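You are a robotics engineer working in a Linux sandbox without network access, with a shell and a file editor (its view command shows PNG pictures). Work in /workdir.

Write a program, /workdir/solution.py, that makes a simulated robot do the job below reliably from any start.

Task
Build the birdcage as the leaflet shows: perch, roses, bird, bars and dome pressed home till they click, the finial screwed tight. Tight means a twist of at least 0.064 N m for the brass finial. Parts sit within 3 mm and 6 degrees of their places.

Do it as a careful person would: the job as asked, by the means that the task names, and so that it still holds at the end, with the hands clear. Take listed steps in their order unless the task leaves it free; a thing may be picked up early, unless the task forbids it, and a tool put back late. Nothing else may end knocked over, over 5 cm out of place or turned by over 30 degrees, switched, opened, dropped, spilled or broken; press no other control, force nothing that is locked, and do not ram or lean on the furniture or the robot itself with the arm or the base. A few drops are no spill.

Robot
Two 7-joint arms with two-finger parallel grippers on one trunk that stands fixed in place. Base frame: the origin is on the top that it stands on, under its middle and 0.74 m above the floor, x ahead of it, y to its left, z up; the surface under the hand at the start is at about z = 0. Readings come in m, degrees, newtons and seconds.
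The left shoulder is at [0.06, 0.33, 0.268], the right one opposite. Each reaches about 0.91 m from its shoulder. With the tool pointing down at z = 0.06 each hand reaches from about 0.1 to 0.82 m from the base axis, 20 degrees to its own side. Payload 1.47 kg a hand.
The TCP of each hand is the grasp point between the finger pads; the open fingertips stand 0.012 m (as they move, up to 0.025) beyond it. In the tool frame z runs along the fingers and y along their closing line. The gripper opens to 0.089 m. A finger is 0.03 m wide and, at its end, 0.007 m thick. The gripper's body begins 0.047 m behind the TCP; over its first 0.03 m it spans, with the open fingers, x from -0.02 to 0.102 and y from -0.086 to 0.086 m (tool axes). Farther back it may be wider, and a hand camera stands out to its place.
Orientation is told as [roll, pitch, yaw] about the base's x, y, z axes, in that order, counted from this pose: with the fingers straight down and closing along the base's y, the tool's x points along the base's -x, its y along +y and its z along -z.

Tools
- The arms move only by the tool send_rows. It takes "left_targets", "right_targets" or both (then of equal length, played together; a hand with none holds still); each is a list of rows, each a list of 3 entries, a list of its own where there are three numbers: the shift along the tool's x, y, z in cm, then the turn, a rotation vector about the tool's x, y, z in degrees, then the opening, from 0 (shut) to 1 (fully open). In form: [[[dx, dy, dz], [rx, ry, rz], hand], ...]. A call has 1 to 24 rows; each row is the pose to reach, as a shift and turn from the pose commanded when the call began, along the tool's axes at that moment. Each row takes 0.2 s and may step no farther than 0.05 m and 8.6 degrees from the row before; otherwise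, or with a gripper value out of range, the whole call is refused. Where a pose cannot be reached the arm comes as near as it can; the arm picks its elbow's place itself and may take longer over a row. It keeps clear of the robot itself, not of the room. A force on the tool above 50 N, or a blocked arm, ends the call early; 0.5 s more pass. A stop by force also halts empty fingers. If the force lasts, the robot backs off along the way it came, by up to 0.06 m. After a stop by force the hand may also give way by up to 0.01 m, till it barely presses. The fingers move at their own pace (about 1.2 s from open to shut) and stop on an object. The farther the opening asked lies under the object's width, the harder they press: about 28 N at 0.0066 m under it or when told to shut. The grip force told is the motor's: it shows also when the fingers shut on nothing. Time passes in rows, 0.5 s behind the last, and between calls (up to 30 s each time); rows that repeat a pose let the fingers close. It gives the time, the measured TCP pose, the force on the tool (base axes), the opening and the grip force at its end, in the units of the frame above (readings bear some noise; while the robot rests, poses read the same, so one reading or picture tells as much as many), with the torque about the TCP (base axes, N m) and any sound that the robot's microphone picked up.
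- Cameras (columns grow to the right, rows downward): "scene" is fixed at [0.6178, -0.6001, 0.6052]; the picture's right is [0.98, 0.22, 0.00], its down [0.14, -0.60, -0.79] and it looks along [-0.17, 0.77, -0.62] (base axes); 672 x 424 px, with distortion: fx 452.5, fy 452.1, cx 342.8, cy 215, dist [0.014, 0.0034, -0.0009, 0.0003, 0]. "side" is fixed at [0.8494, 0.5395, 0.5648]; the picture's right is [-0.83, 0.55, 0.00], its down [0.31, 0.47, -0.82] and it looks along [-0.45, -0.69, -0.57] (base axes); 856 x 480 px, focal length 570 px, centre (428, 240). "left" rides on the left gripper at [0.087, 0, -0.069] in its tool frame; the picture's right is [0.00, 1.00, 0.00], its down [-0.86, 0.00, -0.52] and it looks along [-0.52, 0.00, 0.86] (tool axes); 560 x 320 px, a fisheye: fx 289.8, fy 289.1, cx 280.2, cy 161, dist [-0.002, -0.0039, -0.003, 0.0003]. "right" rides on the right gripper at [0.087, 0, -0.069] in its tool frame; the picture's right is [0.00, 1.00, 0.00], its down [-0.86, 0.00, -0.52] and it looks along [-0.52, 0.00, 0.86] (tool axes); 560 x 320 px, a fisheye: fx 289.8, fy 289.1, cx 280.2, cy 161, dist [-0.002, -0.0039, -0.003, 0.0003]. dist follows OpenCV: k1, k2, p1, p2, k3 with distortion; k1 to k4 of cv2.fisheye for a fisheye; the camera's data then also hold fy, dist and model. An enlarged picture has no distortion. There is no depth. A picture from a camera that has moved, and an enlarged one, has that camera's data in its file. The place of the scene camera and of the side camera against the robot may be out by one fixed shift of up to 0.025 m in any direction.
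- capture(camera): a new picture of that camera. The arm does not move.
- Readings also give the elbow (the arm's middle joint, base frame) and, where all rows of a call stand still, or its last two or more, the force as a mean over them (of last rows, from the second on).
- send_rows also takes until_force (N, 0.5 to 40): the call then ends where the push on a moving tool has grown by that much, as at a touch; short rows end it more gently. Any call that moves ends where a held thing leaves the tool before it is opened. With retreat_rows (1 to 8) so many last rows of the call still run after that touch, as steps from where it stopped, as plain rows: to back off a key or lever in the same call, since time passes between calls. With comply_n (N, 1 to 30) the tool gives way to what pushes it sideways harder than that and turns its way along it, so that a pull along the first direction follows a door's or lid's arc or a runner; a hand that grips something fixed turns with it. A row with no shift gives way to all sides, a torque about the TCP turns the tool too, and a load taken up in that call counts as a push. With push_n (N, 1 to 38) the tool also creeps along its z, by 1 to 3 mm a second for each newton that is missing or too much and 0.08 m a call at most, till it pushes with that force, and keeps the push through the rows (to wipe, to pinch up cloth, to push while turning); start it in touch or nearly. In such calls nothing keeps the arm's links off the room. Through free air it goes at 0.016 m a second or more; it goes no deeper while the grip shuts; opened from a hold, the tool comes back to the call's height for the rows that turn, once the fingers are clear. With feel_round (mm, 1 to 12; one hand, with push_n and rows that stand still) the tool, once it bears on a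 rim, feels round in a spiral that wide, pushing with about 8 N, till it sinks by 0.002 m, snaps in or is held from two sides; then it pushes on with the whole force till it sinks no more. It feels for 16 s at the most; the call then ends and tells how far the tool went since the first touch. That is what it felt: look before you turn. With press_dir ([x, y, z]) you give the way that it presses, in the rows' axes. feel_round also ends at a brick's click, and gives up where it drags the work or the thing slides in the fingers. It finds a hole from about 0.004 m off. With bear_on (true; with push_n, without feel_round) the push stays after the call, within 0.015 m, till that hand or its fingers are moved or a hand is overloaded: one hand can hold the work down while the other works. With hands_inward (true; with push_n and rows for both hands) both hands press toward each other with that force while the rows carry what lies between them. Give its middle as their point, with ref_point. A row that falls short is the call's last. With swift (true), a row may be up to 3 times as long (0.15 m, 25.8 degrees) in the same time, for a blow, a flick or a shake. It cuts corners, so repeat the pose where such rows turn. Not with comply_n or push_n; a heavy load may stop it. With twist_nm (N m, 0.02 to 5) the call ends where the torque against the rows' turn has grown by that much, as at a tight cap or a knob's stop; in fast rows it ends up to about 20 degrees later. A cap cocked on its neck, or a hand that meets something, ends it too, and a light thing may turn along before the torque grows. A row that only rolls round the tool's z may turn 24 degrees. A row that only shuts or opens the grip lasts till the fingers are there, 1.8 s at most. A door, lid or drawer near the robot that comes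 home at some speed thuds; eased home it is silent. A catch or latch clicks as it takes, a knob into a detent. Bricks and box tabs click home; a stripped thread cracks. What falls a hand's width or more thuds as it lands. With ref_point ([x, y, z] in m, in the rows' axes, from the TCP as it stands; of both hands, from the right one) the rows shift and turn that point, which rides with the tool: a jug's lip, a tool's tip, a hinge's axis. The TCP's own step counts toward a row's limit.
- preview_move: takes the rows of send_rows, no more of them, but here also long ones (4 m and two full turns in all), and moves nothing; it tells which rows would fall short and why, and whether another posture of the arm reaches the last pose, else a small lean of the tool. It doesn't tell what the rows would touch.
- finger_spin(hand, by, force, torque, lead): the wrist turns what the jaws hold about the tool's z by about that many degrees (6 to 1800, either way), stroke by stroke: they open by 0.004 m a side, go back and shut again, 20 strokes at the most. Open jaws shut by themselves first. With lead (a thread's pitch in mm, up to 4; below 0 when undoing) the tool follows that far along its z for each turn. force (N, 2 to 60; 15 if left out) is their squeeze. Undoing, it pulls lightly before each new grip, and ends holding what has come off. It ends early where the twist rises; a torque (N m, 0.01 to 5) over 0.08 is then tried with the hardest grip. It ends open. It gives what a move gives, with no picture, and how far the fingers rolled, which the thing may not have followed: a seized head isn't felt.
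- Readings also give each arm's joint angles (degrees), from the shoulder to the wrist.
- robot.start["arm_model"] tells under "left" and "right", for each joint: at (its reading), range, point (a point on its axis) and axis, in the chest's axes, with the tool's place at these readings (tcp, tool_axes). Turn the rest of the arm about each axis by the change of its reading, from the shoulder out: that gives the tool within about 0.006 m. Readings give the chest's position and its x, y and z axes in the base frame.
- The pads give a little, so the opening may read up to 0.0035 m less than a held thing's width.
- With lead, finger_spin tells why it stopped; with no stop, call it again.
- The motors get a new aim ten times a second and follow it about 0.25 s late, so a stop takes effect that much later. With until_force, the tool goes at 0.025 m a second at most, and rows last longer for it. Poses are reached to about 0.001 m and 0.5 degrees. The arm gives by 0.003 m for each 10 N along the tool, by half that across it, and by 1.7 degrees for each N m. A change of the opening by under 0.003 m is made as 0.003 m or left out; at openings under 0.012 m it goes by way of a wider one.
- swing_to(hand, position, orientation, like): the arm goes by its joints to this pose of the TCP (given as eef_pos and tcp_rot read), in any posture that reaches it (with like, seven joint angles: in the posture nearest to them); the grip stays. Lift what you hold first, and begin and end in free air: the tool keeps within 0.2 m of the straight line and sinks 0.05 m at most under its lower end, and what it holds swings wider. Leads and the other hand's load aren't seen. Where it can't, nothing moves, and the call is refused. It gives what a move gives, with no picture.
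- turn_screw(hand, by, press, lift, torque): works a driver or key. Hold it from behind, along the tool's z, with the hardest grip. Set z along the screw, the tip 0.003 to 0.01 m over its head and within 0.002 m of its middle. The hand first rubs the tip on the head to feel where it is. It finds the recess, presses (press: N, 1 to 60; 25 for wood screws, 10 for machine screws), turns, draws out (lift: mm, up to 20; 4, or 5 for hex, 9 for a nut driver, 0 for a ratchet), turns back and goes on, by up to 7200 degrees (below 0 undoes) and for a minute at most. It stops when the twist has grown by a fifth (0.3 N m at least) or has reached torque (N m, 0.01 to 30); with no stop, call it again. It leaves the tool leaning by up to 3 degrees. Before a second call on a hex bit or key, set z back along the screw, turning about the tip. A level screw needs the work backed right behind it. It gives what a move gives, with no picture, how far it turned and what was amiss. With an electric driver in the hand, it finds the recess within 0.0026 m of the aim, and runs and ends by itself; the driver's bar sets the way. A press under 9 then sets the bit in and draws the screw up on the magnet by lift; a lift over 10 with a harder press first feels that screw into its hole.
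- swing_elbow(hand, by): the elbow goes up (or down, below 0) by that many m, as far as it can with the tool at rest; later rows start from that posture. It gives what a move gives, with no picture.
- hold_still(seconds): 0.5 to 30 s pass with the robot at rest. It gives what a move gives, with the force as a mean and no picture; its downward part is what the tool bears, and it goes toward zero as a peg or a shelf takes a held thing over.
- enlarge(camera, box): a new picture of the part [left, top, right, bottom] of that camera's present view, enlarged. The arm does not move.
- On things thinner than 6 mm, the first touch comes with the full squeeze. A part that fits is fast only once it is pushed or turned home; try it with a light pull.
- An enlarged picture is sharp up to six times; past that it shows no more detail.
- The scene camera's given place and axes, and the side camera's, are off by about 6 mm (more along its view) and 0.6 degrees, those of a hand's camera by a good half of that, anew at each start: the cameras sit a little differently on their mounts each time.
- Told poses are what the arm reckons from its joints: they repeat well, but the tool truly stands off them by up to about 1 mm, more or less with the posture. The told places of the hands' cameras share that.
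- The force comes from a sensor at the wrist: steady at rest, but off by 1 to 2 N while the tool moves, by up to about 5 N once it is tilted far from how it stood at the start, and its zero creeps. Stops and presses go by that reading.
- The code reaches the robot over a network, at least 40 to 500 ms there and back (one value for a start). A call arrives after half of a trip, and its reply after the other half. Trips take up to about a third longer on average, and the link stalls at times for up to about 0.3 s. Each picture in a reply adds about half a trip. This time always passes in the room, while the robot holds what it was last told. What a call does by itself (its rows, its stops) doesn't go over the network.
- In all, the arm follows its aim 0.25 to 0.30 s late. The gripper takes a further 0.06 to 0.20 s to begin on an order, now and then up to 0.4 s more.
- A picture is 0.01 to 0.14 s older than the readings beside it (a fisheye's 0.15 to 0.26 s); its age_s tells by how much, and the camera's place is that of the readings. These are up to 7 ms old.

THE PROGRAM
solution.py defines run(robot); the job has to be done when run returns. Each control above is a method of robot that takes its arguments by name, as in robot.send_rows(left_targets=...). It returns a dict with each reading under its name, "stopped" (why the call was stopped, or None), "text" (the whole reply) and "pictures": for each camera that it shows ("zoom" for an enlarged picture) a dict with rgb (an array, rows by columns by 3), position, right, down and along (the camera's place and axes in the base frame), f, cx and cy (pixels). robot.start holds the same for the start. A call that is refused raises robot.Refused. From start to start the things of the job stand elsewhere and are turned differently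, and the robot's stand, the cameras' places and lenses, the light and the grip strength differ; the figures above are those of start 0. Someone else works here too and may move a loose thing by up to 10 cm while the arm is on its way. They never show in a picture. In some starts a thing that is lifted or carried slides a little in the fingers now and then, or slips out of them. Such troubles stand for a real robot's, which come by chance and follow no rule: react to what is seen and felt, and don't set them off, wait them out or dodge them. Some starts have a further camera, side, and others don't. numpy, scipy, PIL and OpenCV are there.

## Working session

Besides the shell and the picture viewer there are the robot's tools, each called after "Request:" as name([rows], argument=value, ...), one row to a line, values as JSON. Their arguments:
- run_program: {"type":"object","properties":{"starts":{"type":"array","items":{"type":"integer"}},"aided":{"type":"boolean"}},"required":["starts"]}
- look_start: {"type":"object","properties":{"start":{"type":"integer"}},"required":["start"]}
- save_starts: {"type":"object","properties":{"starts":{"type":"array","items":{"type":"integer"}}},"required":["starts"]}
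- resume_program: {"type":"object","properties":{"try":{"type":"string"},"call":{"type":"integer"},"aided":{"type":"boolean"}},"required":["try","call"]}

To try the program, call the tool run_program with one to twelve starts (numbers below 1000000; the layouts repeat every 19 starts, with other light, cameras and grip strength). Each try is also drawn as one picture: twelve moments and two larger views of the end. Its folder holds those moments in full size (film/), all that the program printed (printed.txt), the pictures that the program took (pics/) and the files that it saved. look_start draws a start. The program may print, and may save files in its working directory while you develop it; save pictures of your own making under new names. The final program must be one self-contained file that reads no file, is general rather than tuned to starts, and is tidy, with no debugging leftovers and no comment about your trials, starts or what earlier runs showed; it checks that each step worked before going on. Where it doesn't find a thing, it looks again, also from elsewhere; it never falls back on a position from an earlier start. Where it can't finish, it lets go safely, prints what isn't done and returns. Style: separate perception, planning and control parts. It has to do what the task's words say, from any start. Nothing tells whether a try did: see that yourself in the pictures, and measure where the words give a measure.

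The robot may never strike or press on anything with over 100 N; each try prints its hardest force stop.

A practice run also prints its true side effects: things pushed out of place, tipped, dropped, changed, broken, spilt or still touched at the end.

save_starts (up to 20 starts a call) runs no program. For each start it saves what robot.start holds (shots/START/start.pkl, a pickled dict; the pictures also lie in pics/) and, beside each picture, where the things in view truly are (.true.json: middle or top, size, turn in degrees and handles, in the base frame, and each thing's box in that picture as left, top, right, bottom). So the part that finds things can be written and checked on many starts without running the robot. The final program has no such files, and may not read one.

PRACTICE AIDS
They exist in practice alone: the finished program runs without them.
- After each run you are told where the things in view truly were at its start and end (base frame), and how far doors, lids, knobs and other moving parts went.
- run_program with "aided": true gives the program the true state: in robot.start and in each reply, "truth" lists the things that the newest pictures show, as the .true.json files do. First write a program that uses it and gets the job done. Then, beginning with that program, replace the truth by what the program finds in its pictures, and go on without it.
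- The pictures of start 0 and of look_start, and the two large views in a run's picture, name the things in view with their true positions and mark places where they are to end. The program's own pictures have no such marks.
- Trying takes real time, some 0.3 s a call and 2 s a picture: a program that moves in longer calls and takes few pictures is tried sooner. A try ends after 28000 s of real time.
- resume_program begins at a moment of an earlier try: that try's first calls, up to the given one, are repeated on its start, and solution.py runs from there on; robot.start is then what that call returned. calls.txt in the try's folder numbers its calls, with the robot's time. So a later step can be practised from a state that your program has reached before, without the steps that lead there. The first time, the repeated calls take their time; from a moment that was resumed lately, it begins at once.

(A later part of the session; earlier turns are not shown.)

View /workdir/v/a.png

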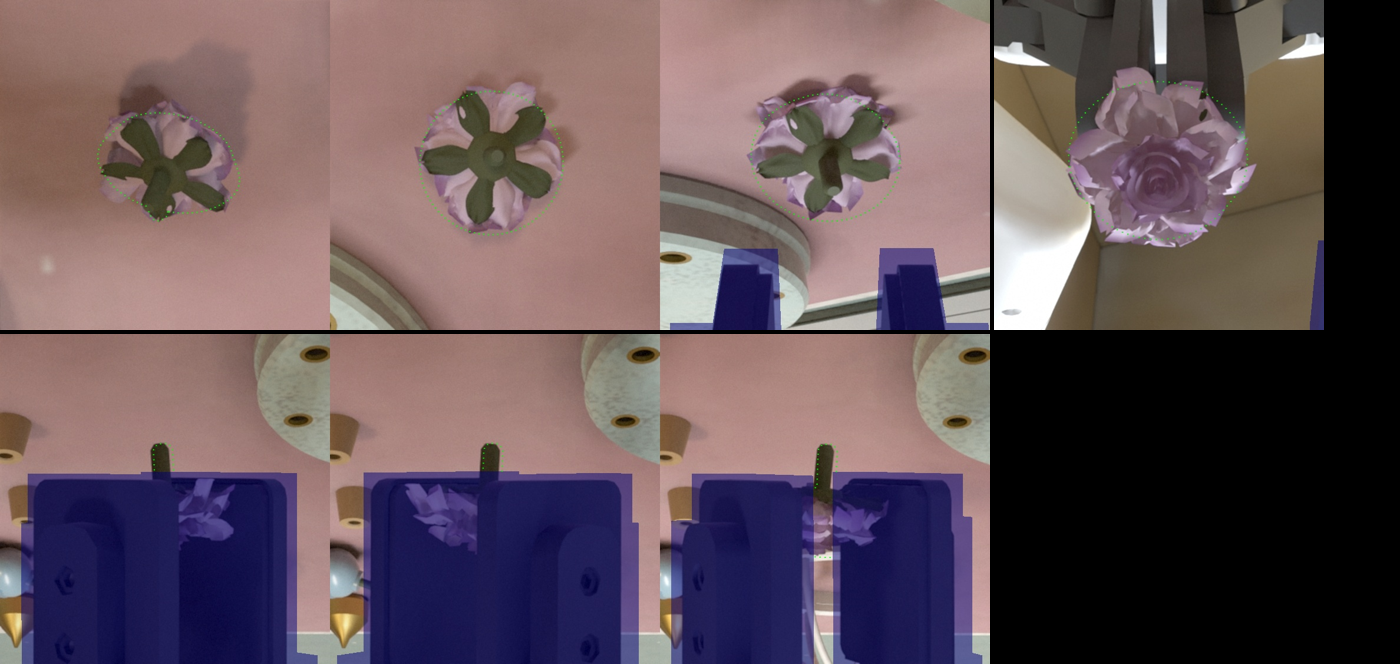

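```bash
cd /workdir && wc -l src/*.py && cat src/g_job.py
```

```text
   104 src/a_geometry.py
   183 src/b_shapes.py
   287 src/c_vision.py
   518 src/d_finding.py
   524 src/e_planning.py
   248 src/f_control.py
   460 src/g_job.py
  2324 total


# ======================================================================================================
# The job
# ======================================================================================================

STEPS = [(kind, pose(turn(Z, 90 if kind is bird else 0), np.array(seat) * MM)) for kind, seats in (
    (perch, [ORIGIN]), (rose, ROSE_HOLES), (bird, [41 * Z]), (bar, BAR_HOLES), (ring, [100 * Z]), (dome, [109 * Z]),
    (finial, [171 * Z])) for seat in seats]
PECKS = [ORIGIN] * 2 + [radius * MM * heading(angle) for radius in (0.6, 1.3) for angle in (0, 180, 60, 240, 120, 300)]
OUTLOOKS = (0.43, 0), (0.46, -0.05), (0.38, 0.04)      # the x and the sideways shift of one survey after another
ATTEMPTS = 9
TOUCH = 3.0               # N
HOVER = 25 * MM
STROKE = 270              # degrees of the wrist's roll for one grip on the finial
PITCH = 1 * MM
TIGHT = 0.12              # N m; well above the 0.064 asked for, as the torque reads up to 0.02 off


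def on_stud(hand, goal):
    """Whether a hand holds the finial on its stud, where lifting it would take the dome along."""
    return hand.load.kind is finial and np.linalg.norm((hand.pose @ hand.load.place - goal)[:3, 3]) < 12 * MM


class Builder:
    def __init__(self, robot):
        self.link = Link(robot)
        self.hands = [Hand(self.link, name) for name in ('left', 'right')]
        self.scene = Scene()
        self.plan = Planner(self.scene, self.hands)
        self.outlooks = itertools.cycle(OUTLOOKS)
        self.fallen = set()             # the kinds of the parts that have slipped out of the fingers
        self.ring_overturned = False    # whether the ring is thought to lie with its top face down

    def holder(self):
        return next((hand for hand in self.hands if hand.load), None)

    # Getting about

    def travel(self, hand, tool):
        """Takes a hand to a pose, if need be by way of its resting place."""
        def went(aim):
            for above, beyond, joints in self.plan.routes(hand, aim):
                note('route', hand.name, above[:3, 3], beyond[:3, 3], aim[:3, 3], np.degrees(joints).round())
                hand.move(above)
                if hand.swing(beyond, joints):
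                    hand.move(aim)
                    return True
            return False

        if tool is None:
            raise Mishap(f'the {hand.name} hand has no room')
        if not (went(tool) or went(self.plan.rest(hand)) and went(tool)):
            raise Mishap(f'the {hand.name} hand has no way to its aim')

    def park(self, hand):
        if np.linalg.norm((hand.pose - self.plan.rest(hand))[:3, 3]) > 0.03:
            self.travel(hand, self.plan.rest(hand))

    def set_fingers(self, hand, opening):
        """Moves the empty fingers, at the hand's resting place if they could touch something where they are."""
        room = self.plan.room_for(hand)
        if min(room.gripper_gap(hand.pose, round(width, 3)) for width in np.linspace(hand.opening, opening, 6)) < 0.01:
            self.park(hand)
        hand.grip(opening)

    def work_with(self, hand, tool):
        self.park(self.plan.other(hand))
        self.travel(hand, tool)

    # Looking

    def scan(self):
        """For each hand, wide and enlarged views of its half of the table from straight above."""
        views, (x, aside) = {hand: [] for hand in self.hands}, next(self.outlooks)
        for hand, y in itertools.product(self.hands, np.add((0.07, 0.22, 0.4), aside)):
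            if not hand.load and hand.asked < FULL_OPENING:
                self.set_fingers(hand, FULL_OPENING)
            self.work_with(hand, camera_aimed(hand, np.array([x, hand.arm.side * y, 0]), 0.37, -Z, hand.arm.side * Y))
            views[hand].append(hand.look())
            views[hand] += [hand.enlarge(hand.lens.size * (column, 0.45), hand.lens.size[0] / 6) for column in (0.37, 0.63)]
        return views

    def calibrate(self, hand):
        """Finds how a hand's camera sits on it, from three views of the plinth between which only the wrist rolls."""
        centre, views = np.r_[self.scene.plinth.place[:2, 3], PLINTH_TOP], []
        self.work_with(hand, fingers_down(centre + 0.22 * Z, 40 * hand.arm.side))
        hand.shift(-0.078 * Z)
        for yaw in (40, 140, 240):
            self.travel(hand, fingers_down(centre + 0.142 * Z, yaw * hand.arm.side))
            views.append(hand.look_at(centre, 0.14))
        hand.shift(0.078 * Z)
        result = fit(HOLES, pose(axes(Z, self.scene.plinth.place[:3, 0]), centre), views,
                     spread((5, 5, 0.05), (0.2, 0.2, 3)), 12 * MM, camera_leeway=spread(4, 0.5))
        views = [replace(view, camera=view.camera @ result.camera_error) for view in views]
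        self.scene.plinth.place = self.scene.cage_turned(result.place, views, 45)
        note('calibrate', hand.name, result.score, result.place[:3, 3], twist_to(np.eye(4), result.camera_error) / spread(1, 1),
             views=views, shape=HOLES, place=self.scene.plinth.place)
        if result.score < 0.7:
            raise Mishap('the plinth is not where it was seen')
        hand.eye, hand.calibrated = hand.eye @ result.camera_error, True
        return result.camera_error

    def survey(self):
        views = self.scan()
        everything = sum(views.values(), [])
        if self.scene.plinth is None:
            self.scene.read_fixtures(everything)
        if not self.scene.read_plinth(everything):
            raise Mishap('the plinth is not to be seen')
        for hand in reversed(self.hands):
            if not hand.calibrated:
                error = self.calibrate(hand)
                for view in views[hand]:
                    view.camera = view.camera @ error
                self.scene.read_fixtures(everything)
        placed = [thing.kind for thing in self.scene.built + [hand.load for hand in self.hands if hand.load]]
        self.scene.read_things(everything, {kind: kind.count - placed.count(kind) for kind, _ in STEPS},
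                               Thing(*STEPS[len(self.scene.built)]))
        self.scene.known = True
        note('survey', scene=self.scene, views=everything)

    def inspect(self, hand, thing, views):
        """Adds the hand's view of a loose thing to the views, and sets the thing's place by them."""
        views.append(hand.look_at(thing.middle, 2 * thing.kind.shape.radius + 0.035))
        self.scene.known = self.scene.refit(thing, views) if len(views) > 1 else self.scene.find_again(thing, views[0])
        note('inspect', thing.kind.name, self.scene.known, thing.score, thing.middle, thing.place[:3, 2],
             views=views, shape=thing.kind.shape, place=thing.place)
        if not self.scene.known:
            raise Mishap(f'the {thing.kind.name} is not where it was seen')

    def gauge(self, hand):
        """Measures how the load sits in the fingers, from three sides with the other hand's camera."""
        load, watcher, views = hand.load, self.plan.other(hand), []
        if load.kind in (ring, dome):
            views = [hand.look_at(carry(hand.pose, load.middle), 0.15).relative_to(hand.pose)]
            result = fit_round(load.kind.shape, load.place, views, spread(3, 4), 6 * MM)
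            if result.score < 0.5:
                result = max(result, fit_swung(load.kind.shape, load.place, views), key=lambda fit: fit.score)
        else:
            self.park(watcher)
            watcher.grip(FULL_OPENING)
            showing = self.plan.gauging(hand)
            if showing is None:
                raise Mishap(f'there is no room to look at the {load.kind.name}')
            _, shown, watching = showing
            self.work_with(hand, shown[0])
            self.travel(watcher, watching)
            for tool in shown:
                self.travel(hand, tool)
                view = watcher.look_at(carry(hand.pose, load.middle), 2 * load.kind.shape.radius + 0.02)
                views.append(view.behind(gripper_solids(hand.opening), hand.pose).relative_to(hand.pose))
            result = fit_held(load, views)
        note('gauge', load.kind.name, result.score, twist_to(load.place, result.place) / spread(1, 1),
             twist_to(np.eye(4), result.camera_error) / spread(1, 1),
             views=views, shape=load.kind.shape, place=result.place, error=result.camera_error)
        if result.score < 0.4:
            raise BadGrip(f'the {load.kind.name} is not to be made out in the fingers')
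        load.place = result.place

    def sight(self, hand, tool):
        """Looks at the cage from two sides above a pose of the tool, and tells that pose anew by what it sees."""
        before, views, load, host = self.scene.plinth.place, [], hand.load, HOSTS[hand.load.kind]
        for post in self.plan.sighting(hand, shifted(tool, (load.kind.peg + HOVER) * Z)):
            self.work_with(hand, post)
            view = hand.look_at(carry(before, host.middle), 0.15)
            views.append(view.behind(load.kind.shape.solids, hand.pose @ load.place))
        self.scene.known = self.scene.refit_cage(views, host)
        if not self.scene.known:
            raise Mishap('the cage is not where it was seen')
        return self.scene.plinth.place @ inverse(before) @ tool

    # Taking parts

    def reach(self, hand, tool):
        """Comes in along the fingers, stopping at a touch."""
        hand.move(backed(tool, (tool[:3, 3] - hand.aim[:3, 3]) @ tool[:3, 2]))
        if hand.move(backed(tool, 6 * MM), step=4 * MM, until_force=5) or hand.move(tool, step=1.5 * MM, until_force=4):
            short = (tool[:3, 3] - hand.pose[:3, 3]) @ tool[:3, 2]
            note('reach touched', short / MM, hand.push)
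            if short > 4 * MM:
                raise Mishap(f'the {hand.name} hand met something on its way in')
            hand.move(backed(tool, short + MM))

    def withdraw(self, hand):
        aside, above = self.plan.withdrawal(hand)
        note('withdrawal', (aside - hand.aim)[:3, 3] / MM, (above - aside)[2, 3] / MM)
        hand.move(aside, step=0.01)
        hand.move(above, step=5 * MM, until_force=8)

    def pick_up(self, kind, goal):
        sequel = self.plan.sequel(kind, goal)
        thing, pick = self.plan.choosing(kind, sequel)
        if thing is None:
            self.scene.known = False
            raise Mishap(f'no {kind.name} is to be seen')
        hand, views = pick.hand if pick else self.hands[int(thing.middle[1] < 0)], []
        self.set_fingers(hand, FULL_OPENING)
        for _ in range(1 if pick and kind is not rose else 2):
            self.work_with(hand, self.plan.viewpoint(hand, thing, unlike=pick.tool if pick and not views else hand.pose))
            self.inspect(hand, thing, views)
        for _ in range(3):
            pick, planned = self.plan.picking(thing, sequel)[1], thing.place
            if pick is None:
                break
            hand = pick.hand
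            note('pick', hand.name, pick.grasp.rough or GRASPS[kind].index(pick.grasp), pick.grasp.fits, pick.tool[:3, 3], pick.tool[:3, 2], pick.opening)
            self.set_fingers(hand, pick.opening)
            self.work_with(hand, backed(pick.tool, STAND_OFF))
            self.inspect(hand, thing, views)
            tool = thing.place @ inverse(planned) @ pick.tool
            if self.plan.still_good(pick, tool, thing):
                self.plan.in_vain.append(tool)
                self.reach(hand, tool)
                hand.grasp(kind, pick.grasp)
                self.plan.in_vain.clear()
                self.scene.loose.remove(thing)
                if not on_stud(hand, goal):
                    self.withdraw(hand)
                return hand
        thing.score = 0
        raise Mishap(f'there is no room to take the {kind.name}')

    def hand_over(self, giver, tool, pick):
        taker, kind = pick.hand, giver.load.kind
        self.set_fingers(taker, pick.opening)
        self.work_with(giver, tool)
        self.travel(taker, backed(pick.tool, STAND_OFF))
        planned, size = giver.load.place, 2 * kind.shape.radius + 0.025
        if kind is rose:
            views = [taker.look_at(carry(giver.pose, giver.load.middle), size).relative_to(giver.pose)]
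            result = fit_rose([planned], views)
        else:
            views = [hand.look_at(carry(giver.pose, giver.load.middle), size).behind(gripper_solids(other.opening), other.pose)
                     .relative_to(giver.pose) for hand, other in ((giver, taker), (taker, giver))]
            result = fit_swung(kind.shape, planned, views)
        note('handover', result.score, twist_to(planned, result.place) / spread(1, 1), views=views, shape=kind.shape,
             place=result.place)
        if result.score < 0.3:
            raise BadGrip(f'the {kind.name} is not to be made out in the fingers')
        self.reach(taker, giver.pose @ result.place @ inverse(giver.pose @ planned) @ pick.tool)
        taker.grasp(kind, pick.grasp)
        giver.leave(5 * MM, STAND_OFF + 0.02)
        return taker

    def set_down(self, hand, place):
        thing, tool = Thing(hand.load.kind, place), place @ inverse(hand.load.place)
        self.work_with(hand, shifted(tool, 0.03 * Z))
        hand.move(shifted(tool, -3 * MM * Z), step=1.5 * MM, until_force=TOUCH)
        hand.move(shifted(hand.pose, MM * Z))
        hand.leave(4 * MM)
        self.scene.loose.append(thing)

    def take(self, kind, goal):
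        """Tells the hand that ends up holding a part of this kind in a way in which it can be fitted."""
        for _ in range(4):
            hand = self.holder() or self.pick_up(kind, goal)
            if self.ring_overturned:
                hand.load.place, hand.held_by = hand.load.place @ OVERTURNED, replace(hand.held_by, fits=False)
                self.ring_overturned = False
            if not hand.held_by.fits and not hand.held_by.rough:
                _, meeting = self.plan.handover(hand, kind, hand.load.place, hand.opening)
                hand = self.hand_over(hand, *meeting) if meeting else hand
            if hand.held_by.fits:
                return hand
            _, place = self.plan.setting_down(hand, kind, hand.load.place, hand.opening)
            if place is None:
                raise BadGrip(f'the {kind.name} cannot be set down the way it is held')
            self.set_down(hand, place)
        raise Mishap(f'the {kind.name} cannot be turned upright')

    # Fitting parts

    def touch_down(self, hand, tool):
        """Lowers the load, gently and half way at most, into the seat that it fills with the tool at this pose."""
        hand.move(shifted(tool, (hand.load.kind.peg + 3 * MM) * Z), step=8 * MM, rest=1)
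        hand.tare()
        hand.move(shifted(tool, (hand.load.kind.peg - 6.5 * MM) * Z), step=MM, until_force=7)

    def enter(self, hand, tool):
        """Gets the load into its seat, trying the spots round about if it lands on the rim."""
        kind = hand.load.kind
        for peck in PECKS:
            self.touch_down(hand, shifted(tool, peck))
            depth = kind.peg + tool[2, 3] - hand.pose[2, 3]
            note('peck', peck / MM, depth / MM, hand.push, (hand.pose - tool)[:3, 3] / MM)
            if depth > kind.entry or self.link.clicked:
                return
            hand.shift(4 * MM * Z)
        hand.shift(HOVER * Z)
        raise Mishap(f'the {kind.name} did not find its seat')

    def check_unturned(self, hand):
        """The dome enters its round seat any way round, so only a look tells if it has turned in the fingers."""
        before = hand.load.place
        self.gauge(hand)
        if angle_between(before[:3, 0], hand.load.place[:3, 0]) > 3:
            hand.shift((hand.load.kind.peg + HOVER) * Z, step=3 * MM)
            raise Mishap(f'the {hand.load.kind.name} has turned in the fingers')

    def snap(self, hand, tool, thing):
        """Presses the load home as this thing and lets go of it; the ring just comes to lie on the bars."""
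        kind, self.link.clicked = thing.kind, False
        self.enter(hand, tool)
        if kind is dome:
            self.check_unturned(hand)
        with contextlib.suppress(Loss):
            hand.press(kind.force, tool[2, 3] - 5 * MM)
        note('pressed', self.link.clicked, (hand.pose[:3, 3] - tool[:3, 3]) / MM)
        home = hand.pose[2, 3] < tool[2, 3] + 2.5 * MM if kind is ring else self.link.clicked
        if hand.load and not home and kind is not rose:
            hand.move(shifted(tool, (kind.peg + HOVER) * Z), step=3 * MM)
            if kind is dome and ring in self.fallen:      # the ring's faces look alike, but only one of them takes the dome
                self.scene.unbuild()
                self.ring_overturned = True
            raise BadGrip(f'the {kind.name} did not go home')
        hand.leave(3 * MM)
        if not home:
            self.tamp(hand, thing)

    def tamp(self, hand, thing):
        """Presses a thing that stands in its seat home with the shut fingers."""
        known, self.scene.known, tool = self.scene.known, False, self.plan.tamping(hand, thing)
        if tool is not None:
            self.set_fingers(hand, 0)
            self.travel(hand, shifted(tool, STAND_OFF * Z))
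            hand.move(shifted(tool, (thing.kind.peg + 3 * MM) * Z), rest=1)
            hand.tare()
            hand.move(tool, step=MM, until_force=TOUCH)
            hand.press(thing.kind.force, tool[2, 3] - 4 * MM)
            note('tamped', self.link.clicked, (hand.pose[:3, 3] - tool[:3, 3]) / MM)
            hand.shift(STAND_OFF * Z, step=0.01)
        if not self.link.clicked:
            raise Mishap(f'the {thing.kind.name} did not go home')
        self.scene.known = known

    def screw(self, hand, lowest):
        """Screws the finial down stroke by stroke and tightens it, bearing on it so that the cage doesn't turn along."""
        start, grasp, seated = pose(hand.aim[:3, :3], hand.pose[:3, 3]), hand.held_by, False
        axis = carry(start, hand.load.place[:3, 3])
        note('start', (start[2, 3] - lowest) / MM, hand.push)
        for stroke in range(1, 13):
            hand.move(shifted(start, (hand.pose[2, 3] - start[2, 3] - 5 * MM) * Z), step=2 * MM)
            if seated and hand.tighten(axis, TIGHT):
                hand.relax()
                hand.leave(3 * MM)
                return
            before = hand.pose[2, 3]
            seated = hand.roll(STROKE - turned_from(start, hand.aim), axis, twist_nm=0.07)
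            note('stroke', stroke, seated, hand.push, (before - hand.pose[2, 3]) / MM, (hand.pose[2, 3] - lowest) / MM, np.degrees(hand.joints[6]))
            if stroke == 1 and not seated and before - hand.pose[2, 3] < 0.3 * PITCH:
                hand.shift((finial.peg + HOVER) * Z, step=3 * MM)
                raise Mishap('the finial did not catch its thread')
            hand.relax()
            hand.let_go(4 * MM)
            hand.roll(-turned_from(start, hand.aim), axis)
            height = max(start[2, 3] - stroke * STROKE / 360 * PITCH, lowest) + MM
            hand.move(shifted(start, (height - start[2, 3]) * Z))
            hand.tare()
            hand.grasp(finial, grasp)
        hand.leave(3 * MM)
        raise Mishap('the finial did not get tight')

    def screw_on(self, hand, tool):
        """Sets the finial on its stud, with the wrist rolled back, and screws it tight."""
        hand.move(shifted(tool, (finial.peg + HOVER) * Z))
        hand.roll_back(STROKE / 2, carry(tool, hand.load.place[:3, 3]))
        self.touch_down(hand, shifted(hand.aim, -(finial.peg + HOVER) * Z))
        self.screw(hand, tool[2, 3])

    def screw_further(self, hand, goal):
        """Goes on with a finial that was grasped on its stud."""
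        place, grasp = hand.pose @ hand.load.place, hand.held_by
        hand.let_go(4 * MM)
        hand.roll_back(STROKE / 2, place[:3, 3])
        hand.tare()
        hand.grasp(finial, grasp)
        self.screw(hand, hand.pose[2, 3] + goal[2, 3] - place[2, 3])

    def aim(self, hand, seat):
        """The pose of the tool at which its load is home, by a look at the load and one at the cage."""
        self.gauge(hand)
        _, tool = self.plan.seating(hand, hand.load.kind, hand.load.place, self.scene.plinth.place @ seat, hand.opening)
        if tool is None:
            raise BadGrip(f'there is no room to fit the {hand.load.kind.name}')
        tool = self.sight(hand, tool)
        note('ready', builder=self)
        return tool

    def fit_part(self, kind, seat):
        goal = self.scene.plinth.place @ seat
        hand = self.take(kind, goal)
        if on_stud(hand, goal):
            self.screw_further(hand, goal)
        elif kind is finial:
            self.screw_on(hand, self.aim(hand, seat))
        else:
            self.snap(hand, self.aim(hand, seat), Thing(kind, self.scene.plinth.place @ seat))
        self.scene.built.append(Thing(kind, seat))

    # The job as a whole

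    def draw_back(self):
        for hand in self.hands:
            clear = self.plan.way_out(hand)
            if clear is not None:
                note('way out', hand.name, (clear - hand.pose)[:3, 3] / MM)
                hand.aim = hand.pose
                hand.move(clear, step=5 * MM, until_force=8)

    def put_down(self):
        """Lowers what a hand may hold over a free spot, whichever way it sits in the fingers, and lets go of it there."""
        hand = self.holder()
        if hand:
            self.scene.known = False
            self.work_with(hand, self.plan.lowering(hand))
            hand.shift((BOARD_HEIGHT + fingertips(hand.opening) + 2 * MM - hand.aim[2, 3]) * Z, step=4 * MM, until_force=TOUCH)
            hand.leave(5 * MM, 0.12)

    def attempt(self, action, *arguments):
        """Tells whether an action worked, and prints what went wrong if it didn't."""
        try:
            action(*arguments)
        except (Mishap, ValueError) as mishap:      # the latter comes from a picture or a plan with too little in it
            note(traceback.format_exc()[-1200:] if isinstance(mishap, ValueError) else '')
            print(f'{mishap}.'.capitalize())
            if isinstance(mishap, Loss):
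                self.scene.known = False
                self.fallen.add(STEPS[len(self.scene.built)][0])
            if action != self.draw_back:
                self.attempt(self.draw_back)
            if isinstance(mishap, BadGrip):
                self.attempt(self.put_down)
            return False
        return True

    def next_step(self):
        note('step', len(self.scene.built), builder=self)
        if not self.scene.known:
            self.survey()
            note('step', len(self.scene.built), 'surveyed', builder=self)
        self.fit_part(*STEPS[len(self.scene.built)])

    def build(self):
        failures = [0] * len(STEPS)
        while (step := len(self.scene.built)) < len(STEPS) and failures[step] < ATTEMPTS:
            if not self.attempt(self.next_step):
                failures[step] += 1
                self.scene.known &= failures[step] % 2 == 1
                if failures[step] % 4 == 3:
                    self.attempt(self.put_down)
        self.attempt(self.put_down)
        for hand in self.hands:
            self.attempt(self.park, hand)
        left = [kind.name for kind, _ in STEPS[len(self.scene.built):]]
        print(f'Not fitted: {", ".join(left)}.' if left else 'The birdcage is built.')


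def run(robot):
    Builder(robot).build()
```

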